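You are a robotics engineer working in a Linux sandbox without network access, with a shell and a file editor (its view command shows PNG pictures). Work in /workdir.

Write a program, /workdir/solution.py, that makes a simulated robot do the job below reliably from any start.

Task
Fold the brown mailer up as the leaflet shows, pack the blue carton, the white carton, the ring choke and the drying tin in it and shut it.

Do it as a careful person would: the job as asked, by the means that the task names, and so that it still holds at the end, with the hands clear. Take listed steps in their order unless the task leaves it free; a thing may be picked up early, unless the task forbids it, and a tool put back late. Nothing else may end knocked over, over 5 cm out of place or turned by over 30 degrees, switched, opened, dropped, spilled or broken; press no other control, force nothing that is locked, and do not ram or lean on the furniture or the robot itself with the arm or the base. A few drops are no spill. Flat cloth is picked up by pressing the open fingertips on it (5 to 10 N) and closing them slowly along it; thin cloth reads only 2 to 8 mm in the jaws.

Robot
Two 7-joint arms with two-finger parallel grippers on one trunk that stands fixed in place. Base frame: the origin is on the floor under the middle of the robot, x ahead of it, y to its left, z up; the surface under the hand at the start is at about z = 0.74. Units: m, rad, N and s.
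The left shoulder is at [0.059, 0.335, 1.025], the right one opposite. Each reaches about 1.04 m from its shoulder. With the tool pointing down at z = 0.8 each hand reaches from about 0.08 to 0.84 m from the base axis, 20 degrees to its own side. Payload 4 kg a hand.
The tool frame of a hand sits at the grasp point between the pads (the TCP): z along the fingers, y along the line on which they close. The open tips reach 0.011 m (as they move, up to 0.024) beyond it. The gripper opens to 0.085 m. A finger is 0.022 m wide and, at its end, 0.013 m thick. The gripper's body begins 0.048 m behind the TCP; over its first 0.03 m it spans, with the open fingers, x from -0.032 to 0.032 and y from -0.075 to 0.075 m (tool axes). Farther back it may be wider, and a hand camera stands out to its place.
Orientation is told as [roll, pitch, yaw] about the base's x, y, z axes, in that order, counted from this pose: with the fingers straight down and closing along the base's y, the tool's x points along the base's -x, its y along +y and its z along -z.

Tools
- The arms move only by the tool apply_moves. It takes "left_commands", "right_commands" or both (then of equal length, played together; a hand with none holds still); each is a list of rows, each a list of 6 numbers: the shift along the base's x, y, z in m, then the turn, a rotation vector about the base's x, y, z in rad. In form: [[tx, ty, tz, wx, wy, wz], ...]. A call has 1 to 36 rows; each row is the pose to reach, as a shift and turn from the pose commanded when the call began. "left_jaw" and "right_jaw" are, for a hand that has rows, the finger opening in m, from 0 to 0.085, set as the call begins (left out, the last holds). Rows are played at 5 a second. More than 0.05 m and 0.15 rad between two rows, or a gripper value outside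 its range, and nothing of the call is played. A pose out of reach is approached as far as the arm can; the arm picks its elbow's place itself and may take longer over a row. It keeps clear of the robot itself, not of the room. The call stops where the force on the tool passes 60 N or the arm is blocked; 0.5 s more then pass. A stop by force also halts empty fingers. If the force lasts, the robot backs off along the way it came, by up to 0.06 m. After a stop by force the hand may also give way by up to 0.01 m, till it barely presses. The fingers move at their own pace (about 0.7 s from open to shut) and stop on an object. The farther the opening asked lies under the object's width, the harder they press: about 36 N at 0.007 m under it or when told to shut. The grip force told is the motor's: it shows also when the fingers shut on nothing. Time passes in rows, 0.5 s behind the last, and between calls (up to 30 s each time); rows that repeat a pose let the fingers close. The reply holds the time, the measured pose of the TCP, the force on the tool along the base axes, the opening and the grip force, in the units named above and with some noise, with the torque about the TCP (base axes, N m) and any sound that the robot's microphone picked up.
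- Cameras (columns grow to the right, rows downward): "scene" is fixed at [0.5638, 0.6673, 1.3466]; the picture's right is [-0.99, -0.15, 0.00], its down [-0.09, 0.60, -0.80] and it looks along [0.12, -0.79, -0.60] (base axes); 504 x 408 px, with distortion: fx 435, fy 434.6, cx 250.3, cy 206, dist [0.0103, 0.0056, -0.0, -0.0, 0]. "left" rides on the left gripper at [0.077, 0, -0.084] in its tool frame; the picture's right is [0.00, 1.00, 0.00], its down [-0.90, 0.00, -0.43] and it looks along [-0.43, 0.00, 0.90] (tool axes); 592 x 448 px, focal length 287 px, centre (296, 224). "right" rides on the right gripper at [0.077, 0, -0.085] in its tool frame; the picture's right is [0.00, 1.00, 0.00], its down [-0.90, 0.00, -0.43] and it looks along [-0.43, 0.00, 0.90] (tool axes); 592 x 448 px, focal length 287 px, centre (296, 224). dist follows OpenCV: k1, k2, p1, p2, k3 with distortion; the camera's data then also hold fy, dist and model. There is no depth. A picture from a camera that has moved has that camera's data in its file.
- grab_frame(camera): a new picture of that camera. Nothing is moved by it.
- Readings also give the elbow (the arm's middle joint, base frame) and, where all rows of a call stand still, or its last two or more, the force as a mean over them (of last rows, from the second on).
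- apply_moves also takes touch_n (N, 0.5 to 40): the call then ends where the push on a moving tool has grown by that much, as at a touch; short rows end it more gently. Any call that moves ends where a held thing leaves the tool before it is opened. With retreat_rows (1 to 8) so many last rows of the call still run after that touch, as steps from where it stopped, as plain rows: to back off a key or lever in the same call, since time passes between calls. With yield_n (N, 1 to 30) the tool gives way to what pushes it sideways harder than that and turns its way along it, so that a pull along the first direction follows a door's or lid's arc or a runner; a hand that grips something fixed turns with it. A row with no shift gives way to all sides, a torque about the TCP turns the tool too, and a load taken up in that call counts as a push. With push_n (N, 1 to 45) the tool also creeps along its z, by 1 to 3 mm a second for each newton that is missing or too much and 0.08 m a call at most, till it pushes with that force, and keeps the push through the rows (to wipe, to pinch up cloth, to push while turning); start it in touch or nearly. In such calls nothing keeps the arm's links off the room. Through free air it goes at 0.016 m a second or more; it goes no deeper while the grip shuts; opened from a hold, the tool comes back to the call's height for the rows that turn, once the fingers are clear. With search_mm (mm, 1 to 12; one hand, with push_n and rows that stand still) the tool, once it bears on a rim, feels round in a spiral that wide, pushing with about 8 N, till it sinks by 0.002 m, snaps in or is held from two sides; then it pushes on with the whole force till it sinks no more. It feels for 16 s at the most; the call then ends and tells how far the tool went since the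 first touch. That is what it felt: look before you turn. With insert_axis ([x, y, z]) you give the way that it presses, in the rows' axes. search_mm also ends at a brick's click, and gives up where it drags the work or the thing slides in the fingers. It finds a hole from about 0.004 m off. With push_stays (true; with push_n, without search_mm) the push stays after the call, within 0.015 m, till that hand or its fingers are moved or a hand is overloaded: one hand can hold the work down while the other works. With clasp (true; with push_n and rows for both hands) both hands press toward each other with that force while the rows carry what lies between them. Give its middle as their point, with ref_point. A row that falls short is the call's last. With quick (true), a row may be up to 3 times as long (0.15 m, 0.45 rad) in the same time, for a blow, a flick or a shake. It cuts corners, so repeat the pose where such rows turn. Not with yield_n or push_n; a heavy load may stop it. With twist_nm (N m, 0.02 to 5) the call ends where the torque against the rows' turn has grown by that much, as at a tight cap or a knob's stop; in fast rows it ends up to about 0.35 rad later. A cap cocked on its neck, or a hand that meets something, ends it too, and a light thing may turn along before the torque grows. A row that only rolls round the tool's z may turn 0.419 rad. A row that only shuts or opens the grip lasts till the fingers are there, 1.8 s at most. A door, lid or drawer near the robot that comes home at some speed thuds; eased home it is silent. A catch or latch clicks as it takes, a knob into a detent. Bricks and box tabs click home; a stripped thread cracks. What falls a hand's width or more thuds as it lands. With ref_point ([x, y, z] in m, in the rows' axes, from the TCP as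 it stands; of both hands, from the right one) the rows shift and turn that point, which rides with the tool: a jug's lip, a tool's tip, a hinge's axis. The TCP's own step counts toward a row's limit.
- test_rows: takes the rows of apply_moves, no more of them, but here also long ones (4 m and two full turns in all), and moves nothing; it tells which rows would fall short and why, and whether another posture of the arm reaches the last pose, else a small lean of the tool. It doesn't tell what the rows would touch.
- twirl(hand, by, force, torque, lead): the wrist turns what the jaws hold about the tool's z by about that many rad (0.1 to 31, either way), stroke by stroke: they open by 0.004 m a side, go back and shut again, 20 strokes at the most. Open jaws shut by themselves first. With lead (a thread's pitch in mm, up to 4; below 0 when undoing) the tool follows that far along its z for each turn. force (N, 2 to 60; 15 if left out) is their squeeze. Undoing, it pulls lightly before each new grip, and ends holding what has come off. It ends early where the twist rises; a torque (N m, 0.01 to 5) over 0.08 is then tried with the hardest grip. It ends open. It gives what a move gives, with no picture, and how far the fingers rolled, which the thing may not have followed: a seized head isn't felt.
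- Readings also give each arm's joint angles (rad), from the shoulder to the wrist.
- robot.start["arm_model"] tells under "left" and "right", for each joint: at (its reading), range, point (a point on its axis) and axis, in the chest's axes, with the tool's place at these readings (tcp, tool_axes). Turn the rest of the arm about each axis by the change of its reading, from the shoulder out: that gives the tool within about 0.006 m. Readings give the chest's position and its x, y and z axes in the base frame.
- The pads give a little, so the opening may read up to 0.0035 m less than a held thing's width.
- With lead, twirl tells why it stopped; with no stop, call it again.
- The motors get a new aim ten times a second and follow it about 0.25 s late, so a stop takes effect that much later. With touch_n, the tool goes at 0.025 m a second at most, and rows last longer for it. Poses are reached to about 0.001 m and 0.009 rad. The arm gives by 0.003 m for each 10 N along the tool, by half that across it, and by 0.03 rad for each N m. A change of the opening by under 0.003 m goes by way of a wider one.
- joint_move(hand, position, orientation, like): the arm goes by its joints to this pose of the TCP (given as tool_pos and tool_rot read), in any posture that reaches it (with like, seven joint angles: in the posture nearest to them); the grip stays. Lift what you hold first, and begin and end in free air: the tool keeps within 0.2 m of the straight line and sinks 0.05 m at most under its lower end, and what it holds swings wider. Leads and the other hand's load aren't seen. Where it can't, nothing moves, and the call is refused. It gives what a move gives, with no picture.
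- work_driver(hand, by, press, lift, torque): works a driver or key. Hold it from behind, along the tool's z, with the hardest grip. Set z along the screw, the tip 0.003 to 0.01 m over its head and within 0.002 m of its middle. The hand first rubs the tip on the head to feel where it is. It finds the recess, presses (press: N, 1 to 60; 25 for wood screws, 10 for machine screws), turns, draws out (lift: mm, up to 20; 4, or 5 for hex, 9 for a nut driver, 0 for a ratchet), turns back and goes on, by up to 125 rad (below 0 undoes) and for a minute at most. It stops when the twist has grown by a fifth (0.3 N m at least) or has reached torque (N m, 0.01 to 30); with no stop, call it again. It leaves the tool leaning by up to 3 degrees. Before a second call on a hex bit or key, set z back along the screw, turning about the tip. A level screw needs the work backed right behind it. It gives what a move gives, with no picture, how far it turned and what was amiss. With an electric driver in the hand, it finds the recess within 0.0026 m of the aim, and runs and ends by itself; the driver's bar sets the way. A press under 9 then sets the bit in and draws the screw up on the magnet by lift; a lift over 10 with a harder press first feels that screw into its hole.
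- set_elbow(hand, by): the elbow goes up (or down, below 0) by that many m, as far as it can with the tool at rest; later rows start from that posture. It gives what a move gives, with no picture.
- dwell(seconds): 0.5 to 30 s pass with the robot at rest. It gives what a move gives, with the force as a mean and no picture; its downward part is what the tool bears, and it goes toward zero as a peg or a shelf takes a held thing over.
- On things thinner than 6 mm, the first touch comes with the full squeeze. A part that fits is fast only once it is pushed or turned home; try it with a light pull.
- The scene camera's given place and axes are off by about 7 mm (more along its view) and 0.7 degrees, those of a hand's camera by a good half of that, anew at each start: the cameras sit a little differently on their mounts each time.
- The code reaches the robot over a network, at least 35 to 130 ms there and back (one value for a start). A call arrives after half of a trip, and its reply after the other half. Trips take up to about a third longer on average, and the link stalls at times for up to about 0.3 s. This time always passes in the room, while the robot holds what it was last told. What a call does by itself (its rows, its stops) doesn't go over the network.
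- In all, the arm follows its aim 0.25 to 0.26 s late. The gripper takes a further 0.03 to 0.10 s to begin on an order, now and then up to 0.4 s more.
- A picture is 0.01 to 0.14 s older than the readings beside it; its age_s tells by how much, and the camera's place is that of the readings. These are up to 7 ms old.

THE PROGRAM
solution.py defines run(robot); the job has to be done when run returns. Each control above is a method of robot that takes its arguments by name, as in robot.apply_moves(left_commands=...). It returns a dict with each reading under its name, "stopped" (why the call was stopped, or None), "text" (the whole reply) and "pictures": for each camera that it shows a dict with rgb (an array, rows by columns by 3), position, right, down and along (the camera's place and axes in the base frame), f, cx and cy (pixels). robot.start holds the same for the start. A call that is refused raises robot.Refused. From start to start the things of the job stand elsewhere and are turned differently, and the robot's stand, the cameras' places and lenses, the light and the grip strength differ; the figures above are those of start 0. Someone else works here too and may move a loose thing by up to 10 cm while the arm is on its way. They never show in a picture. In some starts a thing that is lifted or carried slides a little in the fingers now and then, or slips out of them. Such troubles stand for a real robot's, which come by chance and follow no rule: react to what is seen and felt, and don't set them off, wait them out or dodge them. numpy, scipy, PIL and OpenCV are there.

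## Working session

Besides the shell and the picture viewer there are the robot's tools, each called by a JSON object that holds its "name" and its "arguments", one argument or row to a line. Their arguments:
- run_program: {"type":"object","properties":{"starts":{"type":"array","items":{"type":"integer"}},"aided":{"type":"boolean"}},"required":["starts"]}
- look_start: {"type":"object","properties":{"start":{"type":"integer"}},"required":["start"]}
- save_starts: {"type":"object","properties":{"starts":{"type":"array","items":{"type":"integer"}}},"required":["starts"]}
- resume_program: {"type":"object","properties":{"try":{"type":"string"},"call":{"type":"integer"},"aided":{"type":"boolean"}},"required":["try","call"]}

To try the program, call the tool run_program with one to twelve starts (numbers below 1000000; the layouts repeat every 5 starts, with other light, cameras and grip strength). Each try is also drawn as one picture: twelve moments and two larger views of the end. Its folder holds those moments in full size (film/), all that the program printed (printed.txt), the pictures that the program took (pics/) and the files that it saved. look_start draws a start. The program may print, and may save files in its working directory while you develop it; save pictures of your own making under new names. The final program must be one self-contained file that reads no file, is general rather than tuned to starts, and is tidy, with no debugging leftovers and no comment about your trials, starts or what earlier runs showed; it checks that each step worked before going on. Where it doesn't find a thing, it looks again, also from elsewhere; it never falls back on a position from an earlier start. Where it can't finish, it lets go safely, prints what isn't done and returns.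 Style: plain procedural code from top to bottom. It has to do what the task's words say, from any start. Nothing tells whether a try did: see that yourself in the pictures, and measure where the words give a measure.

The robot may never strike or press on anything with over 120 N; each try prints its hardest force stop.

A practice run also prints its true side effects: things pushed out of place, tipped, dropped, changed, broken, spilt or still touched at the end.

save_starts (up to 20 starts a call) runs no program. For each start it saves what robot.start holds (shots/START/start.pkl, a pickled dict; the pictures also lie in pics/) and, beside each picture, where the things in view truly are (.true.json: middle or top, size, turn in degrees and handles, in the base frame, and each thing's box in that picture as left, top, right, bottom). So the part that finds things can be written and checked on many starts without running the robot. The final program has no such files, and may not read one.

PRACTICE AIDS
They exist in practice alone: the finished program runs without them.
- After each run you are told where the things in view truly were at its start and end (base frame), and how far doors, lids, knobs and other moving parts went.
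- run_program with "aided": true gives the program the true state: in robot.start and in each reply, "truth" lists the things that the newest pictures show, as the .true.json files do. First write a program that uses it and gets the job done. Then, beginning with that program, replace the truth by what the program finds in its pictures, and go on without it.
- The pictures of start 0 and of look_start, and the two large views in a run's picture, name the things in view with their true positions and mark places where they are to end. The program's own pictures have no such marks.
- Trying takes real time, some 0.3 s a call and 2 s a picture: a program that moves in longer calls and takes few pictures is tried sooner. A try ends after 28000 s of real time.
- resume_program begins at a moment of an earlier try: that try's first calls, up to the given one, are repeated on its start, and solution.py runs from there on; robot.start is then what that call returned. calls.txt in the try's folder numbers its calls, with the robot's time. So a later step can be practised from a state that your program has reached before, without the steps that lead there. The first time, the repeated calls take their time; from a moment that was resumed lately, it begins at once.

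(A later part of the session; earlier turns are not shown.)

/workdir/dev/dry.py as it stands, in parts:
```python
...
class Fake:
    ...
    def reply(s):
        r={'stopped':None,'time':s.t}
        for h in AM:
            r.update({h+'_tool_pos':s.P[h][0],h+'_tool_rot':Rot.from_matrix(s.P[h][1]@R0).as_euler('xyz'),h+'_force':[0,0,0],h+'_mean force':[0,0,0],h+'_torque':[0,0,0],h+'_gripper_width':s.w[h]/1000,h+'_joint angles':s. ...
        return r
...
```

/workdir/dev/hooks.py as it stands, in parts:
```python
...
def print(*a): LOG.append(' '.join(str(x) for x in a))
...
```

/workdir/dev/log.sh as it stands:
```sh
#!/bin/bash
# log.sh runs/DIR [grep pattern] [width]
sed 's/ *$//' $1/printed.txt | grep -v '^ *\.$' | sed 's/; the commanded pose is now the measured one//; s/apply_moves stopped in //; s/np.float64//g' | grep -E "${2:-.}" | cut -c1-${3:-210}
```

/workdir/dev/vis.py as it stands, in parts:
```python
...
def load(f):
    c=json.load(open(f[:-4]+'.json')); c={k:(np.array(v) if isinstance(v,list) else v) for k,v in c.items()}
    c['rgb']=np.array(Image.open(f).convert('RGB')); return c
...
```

View /workdir/runs/038_start1/film.png

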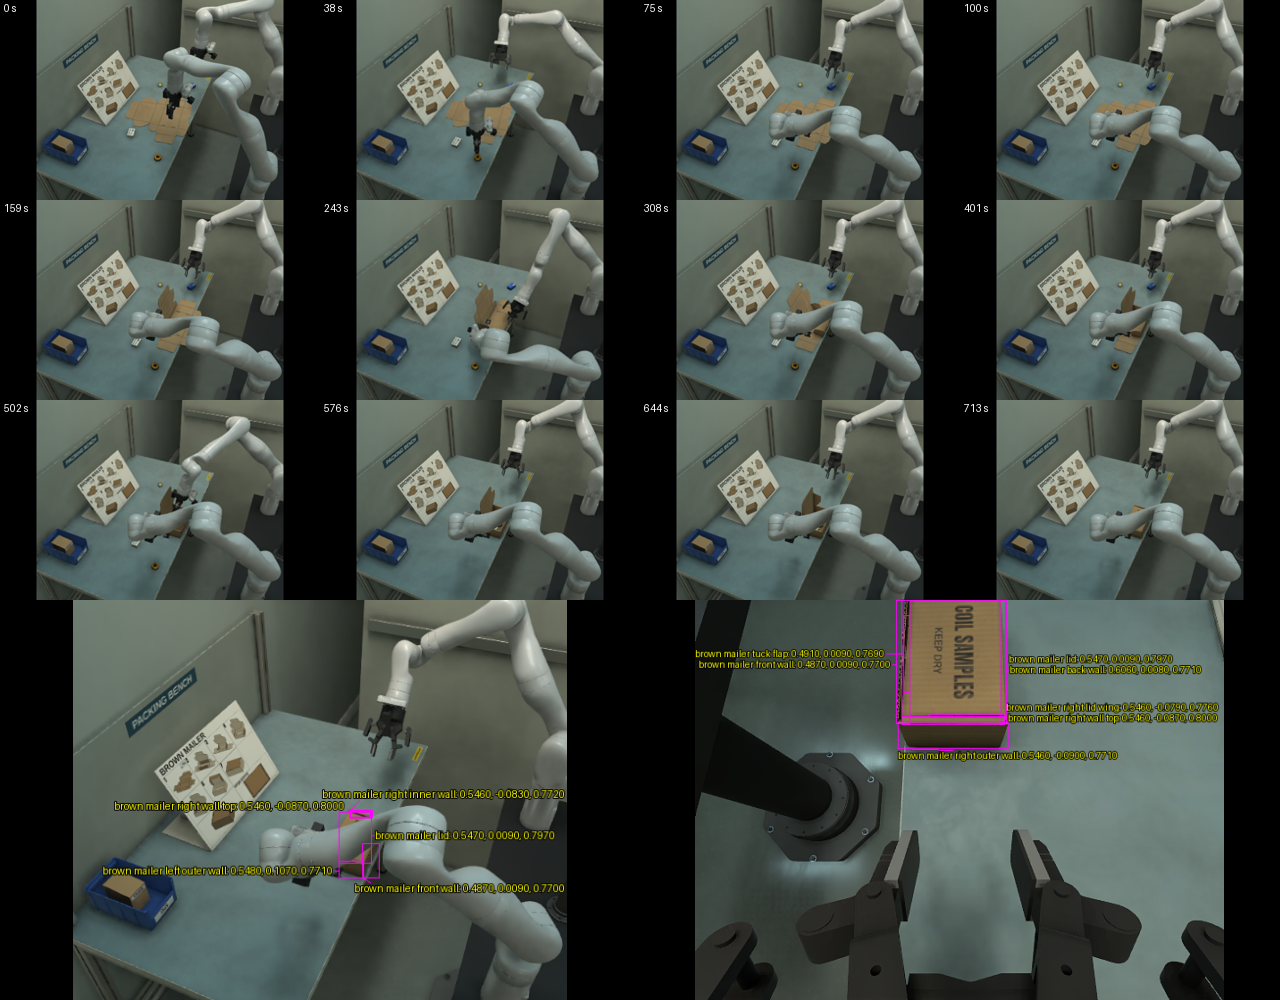

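```bash
cd /workdir
for k in 1 3 4; do echo == $k; dev/log.sh runs/038_start$k . 400 | awk '/LOOK/{n++} /picked/&&n>6{p=1} p' | sed 's/ e-\?0\.[0-9]*//g' | sed -E 's/ (L|R)([BF]E|IW|OW|WT)=[0-9.]+(\([-+0-9.]*\))?//g' | cut -c1-210; done
```

```text
== 1
[250] 484s picked blue carton | r [27, -370, 8] F[0.0, -0.1, 0.3] w35.8 | M[554, 10, 741] y0 t0
[252] 492s down | r [4, -25, 12] F[0.2, 0.2, -0.8] w35.8 | BW=86.4 FW=87.9 M[554, 10, 741] y0 t0
[257] 500s pushed | r [6, -26, 9] F[-0.3, 0.7, 0.2] w0.0 | BW=86.4 FW=87.9 M[554, 8, 741] y0 t0
[266] 511s picked white carton | l [155, 229, 7] F[0.2, -0.1, -0.0] w36.1 | M[554, 8, 741] y0 t0
[268] 519s down | l [3, 24, 11] F[-0.0, -0.2, -0.2] w36.1 | BW=86.4 FW=87.9 M[554, 8, 741] y0 t0
[273] 528s pushed | l [7, 26, 9] F[0.2, -0.8, -0.1] w0.2 | BW=86.4 FW=87.8 M[554, 10, 741] y0 t0
[282] 538s picked ring choke | l [-6, 329, 8] F[0.2, 0.0, 0.2] w37.5 | M[554, 10, 741] y0 t0
[284] 544s down | l [-18, -1, 11] F[-0.3, -0.1, 0.1] w37.5 | BW=86.4 FW=87.8 M[554, 10, 741] y0 t0
[294] 557s picked drying tin | r [238, -304, 8] F[0.3, -0.1, 0.2] w34.0 | BW=86.4 FW=87.8 M[554, 10, 741] y0 t0
[296] 564s down | r [28, 0, 11] F[-0.0, 0.0, -0.1] w34.0 | BW=86.4 FW=87.8 M[554, 10, 741] y0 t0
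LOOK [305] 575s x=554(+0.7) y=10(-0.8) yaw=0(+0.4)
[310] 585s pinched | l [62, -41, 166] F[-0.4, 0.4, 4.2] w2.8 | BW=86.4 L=2.9 M[552, 10, 741] y0 t0
[312] 592s wing 90 | r [26, -92, 130] F[1.2, -2.2, -0.2] w0.1 | l [61, -42, 166] F[-1.1, 0.1, 4.1] w3.2 | BW=86.4 L=2.6 RLW=89.6 M[551, 10, 741] y-1 t0
[313] 594s wing 152 | r [33, -61, 129] F[-1.1, -1.3, 0.3] w0.1 | l [62, -41, 166] F[0.5, 1.1, 4.0] w3.2 | BW=86.4 L=2.2 RLW=150.9 M[551, 11, 742] y0 t0
LOOK [322] 608s RLW=87(-0.6) x=551(+0.4) y=11(-0.8) yaw=0(-0.3)
[327] 619s pinched | r [61, 40, 167] F[-0.0, -0.9, 3.9] w2.6 | BW=86.4 L=3.3 RLW=86.6 M[548, 11, 741] y0 t0
[329] 626s wing 90 | l [25, 92, 129] F[0.7, 2.3, -0.4] w0.1 | r [60, 41, 167] F[-0.6, -0.6, 4.7] w3.1 | BW=86.4 L=2.6 LLW=89.4 RLW=86.6 M[547, 11, 741] y1 t0
[330] 628s wing 152 | l [32, 61, 129] F[-0.9, 1.5, 0.2] w0.1 | r [61, 40, 167] F[0.0, -1.4, 4.2] w3.1 | BW=86.4 L=2.3 LLW=151.7 RLW=86.6 M[547, 10, 741] y1 t0
LOOK [339] 642s LLW=87(-1.1) RLW=87(+0.0) x=547(+0.1) y=10(+0.3) yaw=0(+0.4)
[343] 654s holding | l [-10, 102, 58] F[-4.5, 2.6, 18.1] w0.1 | BW=86.4 FW=87.7 LLW=87.1 M[547, 10, 741] y0 t0
[347] 669s tuck | r [51, 0, 171] F[-0.8, -0.6, 0.2] w3.2 | l [-9, 101, 57] F[-1.8, 0.9, 17.2] w0.1 | FW=87.7 L=4.1 LLW=87.1 RLW=86.6 TF=103.9 M[547, 9, 742] y0 t0
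[350] 675s tuck free | BW=86.4 FW=87.7 LLW=87.1 TF=52.9 M[548, 9, 741] y0 t0
[353] 683s pushed | r [-51, -9, 133] F[0.4, -0.4, 1.7] w75.9 | l [-9, 102, 57] F[-1.6, 1.9, 16.4] w0.1 | FW=87.7 L=46.4 LLW=88.4 RLW=87.7 TF=52.6 M[548, 9, 741] y0 t0
[354] 685s cradled | r [-42, -9, 129] F[1.1, 0.5, 0.5] w48.2 | l [-9, 102, 57] F[-1.5, 0.9, 16.6] w0.1 | FW=87.7 L=46.5 LLW=88.4 RLW=87.7 TF=53.0 M[547, 9, 741] y-1 t0
[355] 686s tuck 80 | r [-36, -9, 119] F[-0.7, 0.7, 1.5] w48.2 | l [-9, 102, 57] F[-1.6, 1.1, 16.4] w0.1 | FW=87.7 L=47.0 LLW=88.4 RLW=87.7 TF=79.1 M[547, 9, 741] y-1 t0
[356] 689s tuck 117 | r [-16, -10, 101] F[-3.4, 0.4, 3.0] w48.3 | l [-9, 102, 57] F[-0.8, 1.2, 16.3] w0.1 | FW=87.7 L=47.4 LLW=88.2 RLW=87.7 TF=115.5 M[547, 9, 741] y0 t0
[357] 690s lid 60 | r [-21, -10, 88] F[-1.3, -0.1, 2.3] w49.3 | l [-9, 102, 57] F[-0.9, 1.1, 16.2] w0.1 | FW=87.7 L=55.6 LLW=88.4 RLW=88.0 TF=116.4 M[547, 9, 741] y0 t0
[358] 692s lid 68 | r [-24, -9, 77] F[-0.9, 0.1, 2.8] w49.3 | l [-8, 102, 57] F[-1.1, 1.2, 15.7] w0.1 | FW=87.6 L=63.9 LLW=88.6 RLW=88.2 TF=116.5 M[547, 9, 741] y0 t0
[359] 694s let go | r [-35, -10, 77] F[1.5, -0.1, 3.2] w48.4 | l [-8, 102, 57] F[-1.3, 1.0, 16.4] w0.1 | FW=87.6 L=75.2 LLW=88.7 RLW=88.5 TF=99.5 M[547, 9, 741] y-1 t0
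[360] 696s shut | r [-39, -10, 58] F[-0.4, -1.3, 5.4] w48.4 | l [-8, 102, 57] F[-1.0, 1.4, 16.0] w0.1 | FW=87.6 L=91.0 LLW=89.0 TF=88.5 M[547, 9, 741] y-1 t0
[362] 703s off | FW=87.5 L=91.0 LLW=89.0 TF=88.5 M[547, 9, 741] y-1 t0
LOOK [367] 710s FW=88(+0.5) BW=91(+0.3) L=91(-1.0) TF=88(+0.5) LLW=89(-1.8) RLW=89(-2.4) x=547(+0.2) y=9(-0.2) yaw=-1(+0.3)
== 3
[239] 483s picked blue carton | r [-42, -336, 8] F[-0.2, -0.0, 0.5] w36.0 | M[542, -1, 741] y5 t0
[241] 491s down | r [3, -25, 11] F[-0.2, 0.1, 0.7] w36.0 | BW=84.6 FW=87.8 M[542, -2, 741] y5 t0
[246] 498s pushed | r [7, -26, 9] F[-0.2, 0.4, -0.8] w0.0 | BW=84.6 FW=87.8 M[542, -5, 741] y5 t0
Traceback (most recent call last):
  File "solution.py", line 964, in run
    robot = Spy(robot); begin(robot); absorb(robot.start); main(robot)
                                                           ~~~~^^^^^^^
  File "solution.py", line 1010, in main
    do_job()
    ~~~~~~^^
  File "solution.py", line 900, in do_job
    pack_item(name)
    ~~~~~~~~~^^^^^^
  File "solution.py", line 687, in pack_item
    side, grip, width = pick(name, [lean])
                        ~~~~^^^^^^^^^^^^^^
  File "solution.py", line 654, in pick
    side, frame, lean, width = choose_grip(name, PLACES[name], leans, lengthwise)
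    ^^^^^^^^^^^^^^^^^^^^^^^^
TypeError: cannot unpack non-iterable NoneType object
== 4
[235] 491s picked blue carton | r [123, -322, 8] F[0.2, -0.0, -0.1] w35.9 | M[546, -1, 741] y-2 t0
   !236 row 15 (right hand): the held thing left the tool
lg.inv(grip), 45, grip), beside, shift(0, 0, 72) @ goal)
    ~~~~~~~~^^^^^^^^^^^^^^^^^^^^^^^^^^^^^^^^^^^^^^^^^^^^^^^^^^^^^^^^^^^^^^^^^^^^^^^^^^^^^^^^^^^^^^^^^^^^^^^^^^^^^^^^^^^^^^^^^^^^^^^^^^
  File "solution.py", line 677, in set_down
    go(side, shift(0, 0, 40) @ STATE['aim'][side], *way, shift(0, 0, 8) @ goal, step=25, carrying=True)
    ~~^^^^^^^^^^^^^^^^^^^^^^^^^^^^^^^^^^^^^^^^^^^^^^^^^^^^^^^^^^^^^^^^^^^^^^^^^^^^^^^^^^^^^^^^^^^^^^^^^
  File "solution.py", line 186, in go
    move_both({side: path}, jaws=None if jaw is None else {side: jaw}, **options)
    ~~~~~~~~~^^^^^^^^^^^^^^^^^^^^^^^^^^^^^^^^^^^^^^^^^^^^^^^^^^^^^^^^^^^^^^^^^^^^
  File "solution.py", line 182, in move_both
    raise Trouble(f'a hand did not get through: {why}')
<run_path>.Trouble: a hand did not get through: stopped in row 15 (right hand): the held thing left the tool
```

```bash
cd /workdir; grep -l MOVED runs/03[58]*/printed.txt; grep -h MOVED runs/03[58]*/printed.txt | cut -c1-200; dev/log.sh runs/038_start3 'picked|down|SURVEY' 140; ls runs/038_start1/pics | grep png | tr '\n' ' '; python3 - <<'EOF'
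import json
R=json.load(open('/workdir/runs/038_start1/record.json'))
print([(r['call'],r['side']) for r in R])
R=json.load(open('/workdir/runs/038_start3/record.json')); print(R[-1]['places'])
EOF
cat dev/vis.py dev/mont.py dev/edge.py
```

```text
runs/038_start3/printed.txt
MOVED white carton (730, 280, 90) (923.0, 245.0, -55.0)
SURVEY {'x': (0.3), 'y': (0.8), 'yaw': (-0.3)} {(1, 'right'): -0.7, (1, 'down'): -4.1, (1, 'along'): 1.5, (1, 'pitch'): -0.1, (1, 'pan'): 0.
[18] 31s picked blue carton | r [523, -218, 748] F[0.0, 0.1, -0.2] w55.8 e-0.38 |  M[608, 32, 741] y8 t0
[20] 35s down | r [529, -340, 748] F[0.0, 0.1, 0.6] w55.8 e-0.45 |  M[608, 32, 741] y8 t0
[27] 47s picked white carton | l [836, 249, 746] F[-0.0, 0.1, 0.1] w48.3 e0.25 |  M[608, 32, 741] y8 t0
[29] 51s down | l [731, 280, 746] F[0.1, -0.1, -0.1] w48.3 e0.32 |  M[608, 32, 741] y8 t0
[239] 483s picked blue carton | r [-42, -336, 8] F[-0.2, -0.0, 0.5] w36.0 e-0.31 | LBE=89.5 LOW=89.5 LWT=88.5 RBE=83.4 RFE=85.0 RIW=64.0 ROW
[241] 491s down | r [3, -25, 11] F[-0.2, 0.1, 0.7] w36.0 e-0.23 | BW=84.6 FW=87.8 LBE=89.5 LOW=89.5 LWT=88.5 RBE=81.9 RFE=84.4 RIW=64.1 ROW=
000_left.png 000_right.png 000_scene.png 004_left.png 005_right.png 008_left.png 009_right.png 011_left.png 012_right.png 015_scene.png 017_left.png 029_left.png 042_left.png 043_right.png 044_scene.png 053_left.png 054_right.png 055_scene.png 063_left.png 064_right.png 065_scene.png 073_left.png 074_right.png 075_scene.png 096_left.png 097_right.png 098_scene.png 117_left.png 118_right.png 119_scene.png 142_left.png 143_right.png 144_scene.png 170_left.png 171_right.png 172_scene.png 191_left.png 192_right.png 193_scene.png 202_scene.png 207_scene.png 217_scene.png 230_left.png 231_right.png 232_scene.png 248_scene.png 257_scene.png 273_left.png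 274_right.png 275_scene.png 277_right.png 291_right.png 294_left.png 308_left.png 311_left.png 320_left.png 323_right.png 333_right.png 336_left.png 337_right.png 338_scene.png 354_left.png 355_right.png 356_scene.png 371_left.png 372_right.png 373_scene.png 400_left.png 401_right.png 402_scene.png [(4, 1), (5, -1), (7, 1), (8, -1), (10, 1), (11, -1), (15, 1), (24, 1), (35, 1), (36, -1), (44, 1), (45, -1), (52, 1), (53, -1), (60, 1), (61, -1), (78, 1), (79, -1), (96, 1), (97, -1), (118, 1), (119, -1), (143, 1), (144, -1), (163, 1), (164, -1), (202, 1), (203, -1), (243, 1), (244, -1), (247, -1), (260, -1), (263, 1), (276, 1), (279, 1), (288, 1), (291, -1), (300, -1), (303, 1), (304, -1), (320, 1), (321, -1), (337, 1), (338, -1), (365, 1), (366, -1)]
{'white carton': [923.0, 245.0, -55.0], 'ring choke': [612.0, 370.0, -106.0], 'drying tin': [772.0, -231.0, -69.0]}
import numpy as np, json, cv2
from PIL import Image
def load(f):
    c=json.load(open(f[:-4]+'.json')); c={k:(np.array(v) if isinstance(v,list) else v) for k,v in c.items()}
    c['rgb']=np.array(Image.open(f).convert('RGB')); return c
def proj(c,P):
    d=np.asarray(P)-c['position']; z=d@c['along']; x=d@c['right']/z; y=d@c['down']/z
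    if 'dist' in c:
        r=x*x+y*y; k=1+c['dist'][0]*r+c['dist'][1]*r*r; x=x*k;y=y*k
    return np.stack([c['cx']+c['f']*x,c['cy']+c.get('fy',c['f'])*y],-1)
def hit(c,u,v,z):
    d=c['along']+(u-c['cx'])/c['f']*c['right']+(v-c['cy'])/c.get('fy',c['f'])*c['down']
    return c['position']+d*(z-c['position'][2])/d[2]
def rect(c,o,yaw,ur,vr,res,z):
    u=np.arange(ur[1],ur[0],-res); v=np.arange(vr[1],vr[0],-res)
    U,V=np.meshgrid(u,v,indexing='ij'); cs,sn=np.cos(yaw),np.sin(yaw)
    P=np.stack([o[0]+cs*U-sn*V,o[1]+sn*U+cs*V,np.full_like(U,z)],-1)
    q=proj(c,P).astype(np.float32)-0.5
    return cv2.remap(c['rgb'],q[...,0],q[...,1],cv2.INTER_CUBIC)
import sys
from PIL import Image, ImageDraw
def mont(files,out,cols=3,scale=1.0,rot=True):
    ims=[]
    for f in files:
        im=Image.open(f).convert('RGB')
        if rot and ('left' in f.split('/')[-1] or 'right' in f.split('/')[-1]): im=im.rotate(180)
        if scale!=1: im=im.resize((int(im.width*scale),int(im.height*scale)),Image.LANCZOS)
        ImageDraw.Draw(im).text((3,3),f.split('/')[-1],fill=(255,0,255)); ims.append(im)
    w=max(i.width for i in ims);h=max(i.height for i in ims)
    o=Image.new('RGB',(w*min(cols,len(ims)),h*((len(ims)+cols-1)//cols)))
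    for k,i in enumerate(ims): o.paste(i,(k%cols*w,k//cols*h))
    o.save(out)
if __name__=='__main__':
    mont(sys.argv[3:],'/workdir/pics/a.png',int(sys.argv[1]),float(sys.argv[2]))
from off import *
out={}
for s in sorted(map(int,os.listdir('shots'))):
    reset(); V=[view(f'shots/{s}/pics/000_{h}.png') for h in ('left','right')]
    m.fit_mailer(V,{},(32,32,32,16,16,8,8,4)); t=[t for c in ('scene','left','right') for t in json.load(open(f'shots/{s}/pics/000_{c}.true.json'))['things'] if t['name']=='brown mailer'][0]
    ex=m.KNOWN['x']-t['centre'][0]*1000; e=[]
    for v in V:
        xs=np.arange(440,530,.5); L=np.array([m.sampled(v['light'],m.project(v,np.c_[xs,xs*0+v['side']*y,xs*0+740])) for y in range(240,400,8)])
        p=np.nanmedian(L,0); r=p[4:-4]-np.maximum(p[:-8],p[8:]); e.append(xs[4+np.nanargmax(r)]-ex if np.isfinite(r).any() else np.nan)
    out.setdefault(s%5,[]).append(e+[ex,m.KNOWN['y']-t['centre'][1]*1000,m.KNOWN['yaw']-t['yaw']-90])
for k,e in out.items(): print(k,np.nanmedian(e,0).round(1),np.nanstd(e,0).round(1),np.abs(e)[:,2:].max(0).round(1))
```

```bash
cd /workdir; d=runs/038_start1/pics; python3 dev/mont.py 3 0.9 $d/004_left.png $d/005_right.png $d/008_left.png $d/009_right.png $d/011_left.png $d/012_right.png
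```

```text
(no output)
```

View /workdir/pics/a.png

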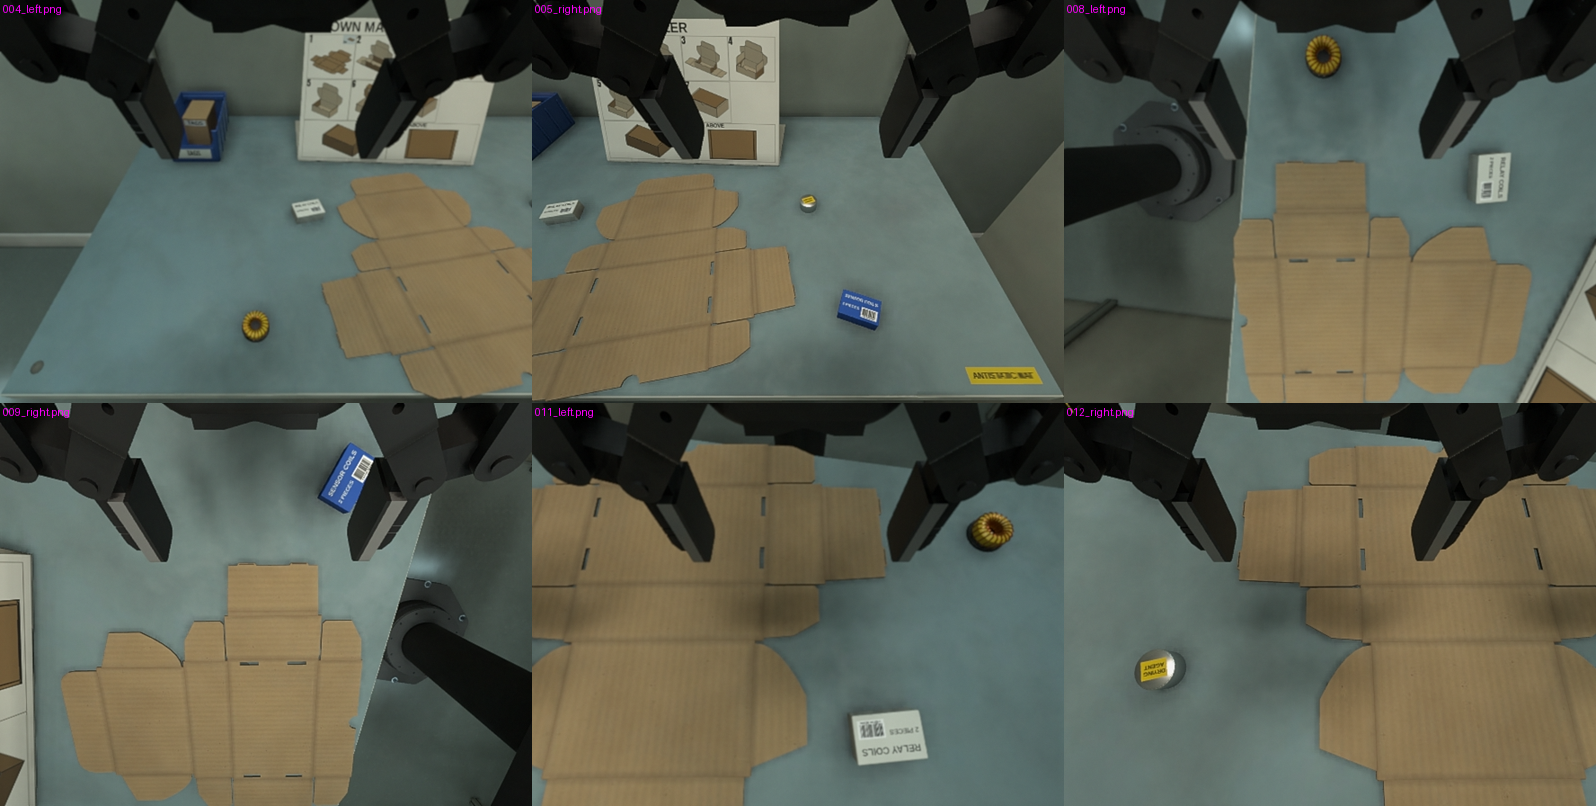

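```bash
cd /workdir && cat src/10_motion.py src/20_mailer.py
```

```text
import math
import re

import cv2
import numpy as np
from scipy.spatial.transform import Rotation

HAND = {1: 'left', -1: 'right'}          # a side is +1 (left) or -1 (right)
DOWN = np.diag([-1.0, 1.0, -1.0])        # tool axes at orientation [0, 0, 0]
STATE = {}
KNOWN = {}


class Trouble(Exception):
    """A step did not go as planned."""


# ---------------------------------------------------------------- geometry
# Lengths are in mm and angles in degrees; only the robot's calls use m and rad.
# A pose is a 4 x 4 matrix.  The mailer's frame has its origin on the table under
# the middle of the bottom, u toward the lid, v to the left and z up.

def sin(angle):
    return math.sin(math.radians(angle))


def cos(angle):
    return math.cos(math.radians(angle))


def shift(x, y, z):
    pose = np.eye(4)
    pose[:3, 3] = x, y, z
    return pose


def turn(axis, angle, about=None):
    a, b = {'x': (1, 2), 'y': (2, 0), 'z': (0, 1)}[axis]
    pose = np.eye(4)
    pose[a, a] = pose[b, b] = cos(angle)
    pose[b, a], pose[a, b] = sin(angle), -sin(angle)
    if about is not None:
        pose[:3, 3] = np.asarray(about) - pose[:3, :3] @ about
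    return pose


def carried(pose, points):
    return np.asarray(points, float) @ pose[:3, :3].T + pose[:3, 3]


def flat_pose(x, y, yaw):
    return shift(x, y, KNOWN['table']) @ turn('z', yaw)


def yaw_of(pose):
    return np.degrees(np.arctan2(pose[1, 0], pose[0, 0]))


def finger_length(opening):
    """How far the fingertips reach beyond the grasp point."""
    return 24 + 0.0674 * opening - 0.002634 * opening ** 2


def tips(point, side=0, out=0, back=0, spin=0, opening=0):
    """Tool pose with the middle of the fingertips at point.

    The hand leans by out toward its own side and by back toward the robot.  At
    spin 0 the fingers close along v and the camera faces the robot; at spin 90
    they close along u and the camera is on the inner side.
    """
    pose = turn('x', -side * out) @ turn('y', -back) @ turn('z', side * spin)
    pose[:3, :3] = pose[:3, :3] @ DOWN
    pose[:3, 3] = np.asarray(point, float) - pose[:3, 2] * finger_length(opening)
    return pose


def against(panel, radius, along, **lean):
    """Tool pose whose closed fingertip touches the outside of a panel.

    panel is a frame on the crease: x runs across the panel, y along the crease and
    z into the box.  The fingertip lies radius from the crease.
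    """
    axes = tips((0, 0, 0), **lean)[:3, :3]
    depth = 1.5 + np.abs(panel[:3, 2] @ axes[:, :2]) @ (11, 8)
    return tips((panel @ (radius, along, -depth, 1))[:3], **lean)


# ------------------------------------------------------------------ motion

def reading(side, name):
    return np.array(STATE['reply'][f'{HAND[side]}_{name}'], float)


def measured(side):
    pose = shift(*1000 * reading(side, 'tool_pos'))
    pose[:3, :3] = Rotation.from_euler('xyz', reading(side, 'tool_rot')).as_matrix() @ DOWN
    return pose


def gap(side):
    return 1000 * float(reading(side, 'gripper_width'))


def difference(a, b):
    """Shift and rotation vector (rad) that lead from pose a to pose b."""
    return b[:3, 3] - a[:3, 3], Rotation.from_matrix(b[:3, :3] @ a[:3, :3].T).as_rotvec()


def between(a, b, part):
    offset, rotation = difference(a, b)
    pose = shift(*a[:3, 3] + part * offset)
    pose[:3, :3] = cv2.Rodrigues(part * rotation)[0] @ a[:3, :3]
    return pose


def spin_of(side, pose):
    """How far the hand is turned about its fingers, within the range of its wrist."""
    x, z = pose[:3, 0], pose[:3, 2]
    level = x + x[2] / (1 - z[2]) * (z - (0, 0, 1))
    return (side * np.degrees(np.arctan2(-level[1], -level[0])) + 45) % 360 - 45


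def blend(side, a, b, count):
    """count poses that lead from a to b, turning the wrist the way that it can go."""
    spin = spin_of(side, b) - spin_of(side, a)
    b = b @ turn('z', side * spin)
    return [between(a, b, part) @ turn('z', -side * spin * part) for part in np.arange(1, count + 1) / count]


def rows_needed(side, a, b, step):
    poses = blend(side, a, b, 8)
    return max(np.linalg.norm(b[:3, 3] - a[:3, 3]) / step, 8 * np.linalg.norm(difference(a, poses[0])[1]) / 0.135)


def rows_along(paths, step):
    """Cut the hands' paths into equally many rows of step mm at the most."""
    count = max(len(path) for path in paths.values())
    paths = {side: [STATE['aim'][side]] + list(path) + [path[-1]] * (count - len(path))
             for side, path in paths.items()}
    rows = {side: [] for side in paths}
    for i in range(count):
        n = max(1, int(np.ceil(max(rows_needed(side, path[i], path[i + 1], step) for side, path in paths.items()) - 1e-3)))
        for side, path in paths.items():
            rows[side] += blend(side, path[i], path[i + 1], n)
    return rows


def move(paths, step=40, jaws=None, rest=0, carrying=False, **options):
    """Lead the hands through paths = {side: [poses]}, step mm a row; return why it stopped."""
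    rows = {side: poses + poses[-1:] * rest for side, poses in rows_along(paths, step).items()}
    jaws = {f'{HAND[side]}_jaw': float(opening) / 1000 for side, opening in (jaws or {}).items()}
    resumptions = 0 if carrying else 6
    while any(rows.values()):
        if -1 in rows and reading(-1, 'elbow')[1] < -0.52:
            STATE['reply'] = STATE['robot'].set_elbow(hand='right', by=0.15)     # keeps it off the room's wall
        call = {}
        for side, poses in rows.items():
            steps = [difference(STATE['aim'][side], pose) for pose in poses[:36]]
            call[f'{HAND[side]}_commands'] = [[*map(float, d / 1000), *map(float, w)] for d, w in steps]
        reply = STATE['reply'] = STATE['robot'].apply_moves(**call, **jaws, **options)
        why = reply['stopped'] or next((key for key in reply if 'out of reach' in key), None)
        jaws = {}
        if not why:
            STATE['aim'].update({side: poses[:36][-1] for side, poses in rows.items()})
            rows = {side: poses[36:] for side, poses in rows.items()}
            continue
        aims = STATE['aim']
        STATE['aim'] = {side: measured(side) for side in HAND}      # a stop makes both hands give up their aims
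        if 'left the tool' not in why or not resumptions:
            return why
        # Card that slides off a pushing finger is reported like a lost load.
        resumptions -= 1
        row = min(int(re.search(r'row (\d+)', why).group(1)), len(next(iter(rows.values()))))
        rows = rows_along({side: rows[side][row - 1:] if side in rows else [aims[side]] for side in HAND}, step)
    return None


def move_both(paths, **options):
    """Like move, but the hands have to get there."""
    why = move(paths, **options)
    if why:
        raise Trouble(f'a hand did not get through: {why}')


def go(side, *path, jaw=None, **options):
    move_both({side: path}, jaws=None if jaw is None else {side: jaw}, **options)


def take_posture(side, pose, joints):
    """Bring the hand to a pose in free air, with the arm's joints near these."""
    orientation = Rotation.from_matrix(pose[:3, :3] @ DOWN).as_euler('xyz')
    STATE['reply'] = STATE['robot'].joint_move(hand=HAND[side], position=(pose[:3, 3] / 1000).tolist(),
                                               orientation=orientation.tolist(), like=joints)
    STATE['aim'][side] = measured(side)


def set_jaw(side, opening):
    go(side, STATE['aim'][side], jaw=opening, rest=2)


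def rise(side, height, jaw=None):
    go(side, shift(0, 0, height) @ STATE['aim'][side], jaw=jaw)


def bear_down(side, force, most=20):
    """Lower the hand's aim, by most mm at the most, till it presses with about this force."""
    for _ in range(6):
        depth = min((force - reading(side, 'force')[2]) / 2, most)
        if depth < 1:
            break
        go(side, shift(0, 0, -depth) @ STATE['aim'][side], step=3, rest=2)
        most -= depth
    if reading(side, 'force')[2] < 0.6 * force:
        raise Trouble(f'the {HAND[side]} hand found nothing to press on')


def withdraw(side, length, jaw=None):
    """Draw the hand back along its fingers."""
    go(side, STATE['aim'][side] @ shift(0, 0, -length), jaw=jaw)


def wait(seconds):
    STATE['reply'] = STATE['robot'].dwell(seconds=seconds)
# -------------------------------------------------------------- the mailer
# KNOWN holds the mailer's place, the angles of its creases (0 is flat), the table's
# height and the errors of the hand cameras' mounts, all as last measured.

LID = 114.5             # from the lid's crease to the tuck's crease
FRONT_HINGE = (-59, 0, 1.5)
BACK_HINGE = (59, 0, 1.5)
ENDS = {-1: 'front', 1: 'back'}
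CREASES = ['front wall', 'back wall', 'lid', 'tuck'] + [
    f'{hand} {part}' for hand in HAND.values()
    for part in ('front ear', 'back ear', 'outer wall', 'wall top', 'inner wall', 'wing')]


def mailer_frame(known=KNOWN):
    return shift(known['x'], known['y'], known['table']) @ turn('z', known['yaw'])


# A panel's frame lies on its crease: x runs across the panel, y along the crease and z into the box.

def wall_frame(end, angle):
    return turn('z', 90 - 90 * end) @ shift(59, 0, 1.5) @ turn('y', -angle)


def ear_frame(end, side, wall, angle):
    return wall_frame(end, wall) @ turn('z', 90 * side * end) @ shift(95, 0, 0) @ turn('y', -angle)


def side_frame(side, angle):
    return turn('z', 90 * side) @ shift(98.4, 0, 1.5) @ turn('y', -angle)


def lid_frame(angle, wall=89):
    return wall_frame(1, wall) @ shift(57.5, 0, 0) @ turn('y', -angle)


def wing_frame(side, angle, lid):
    return lid @ turn('z', 90 * side) @ shift(87, 0, 0) @ turn('y', -angle)


def mailer_panels(known):
    """The corners of each panel of the 3 mm card, in the base frame."""
    def both(*half):
        return [(x, y * sign) for x, y in half for sign in (1, -1)]

    lid = lid_frame(known['lid'], known['back wall'])
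    panels = [(shift(0, 0, 1.5), both((-59, 98.4), (59, 98.4))),
              (wall_frame(-1, known['front wall']), both((0, 95), (58, 95))),
              (wall_frame(1, known['back wall']), both((0, 95), (57.5, 95))),
              (lid, both((0, 87), (LID, 87))),
              (lid @ shift(LID, 0, 0) @ turn('y', -known['tuck']), both((0, 82.5), (34, 82.5), (46, 76), (52.5, 64)))]
    for side, hand in HAND.items():
        outer = side_frame(side, known[f'{hand} outer wall'])
        top = outer @ shift(57.9, 0, 0) @ turn('y', -known[f'{hand} wall top'])
        inner = top @ shift(6.7, 0, 0) @ turn('y', -known[f'{hand} inner wall'])
        wing = (0, 1.5), (18, 9.5), (28.5, 19.5), (41, 36.5), (49, 50.5), (49, 90.5), (0, 108)
        panels += [(outer, both((0, 60.5), (57.9, 60.5))), (top, both((0, 58), (6.7, 56.5))),
                   (inner, both((0, 56.5), (56.8, 53))),
                   (wing_frame(side, known[f'{hand} wing'], lid), [(x, -side * y) for x, y in wing])]
        for end, name in ENDS.items():
            ear = (0, 3), (54, 3), (55, 39.7), (30, 54), (0, 56)
            frame = ear_frame(end, side, known[f'{name} wall'], known[f'{hand} {name} ear'])
            panels.append((frame, [(x, -side * end * y) for x, y in ear]))
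    place = mailer_frame(known)
    return [carried(place @ frame, [(x, y, z) for x, y in outline for z in (-1.5, 1.5)]) for frame, outline in panels]
```

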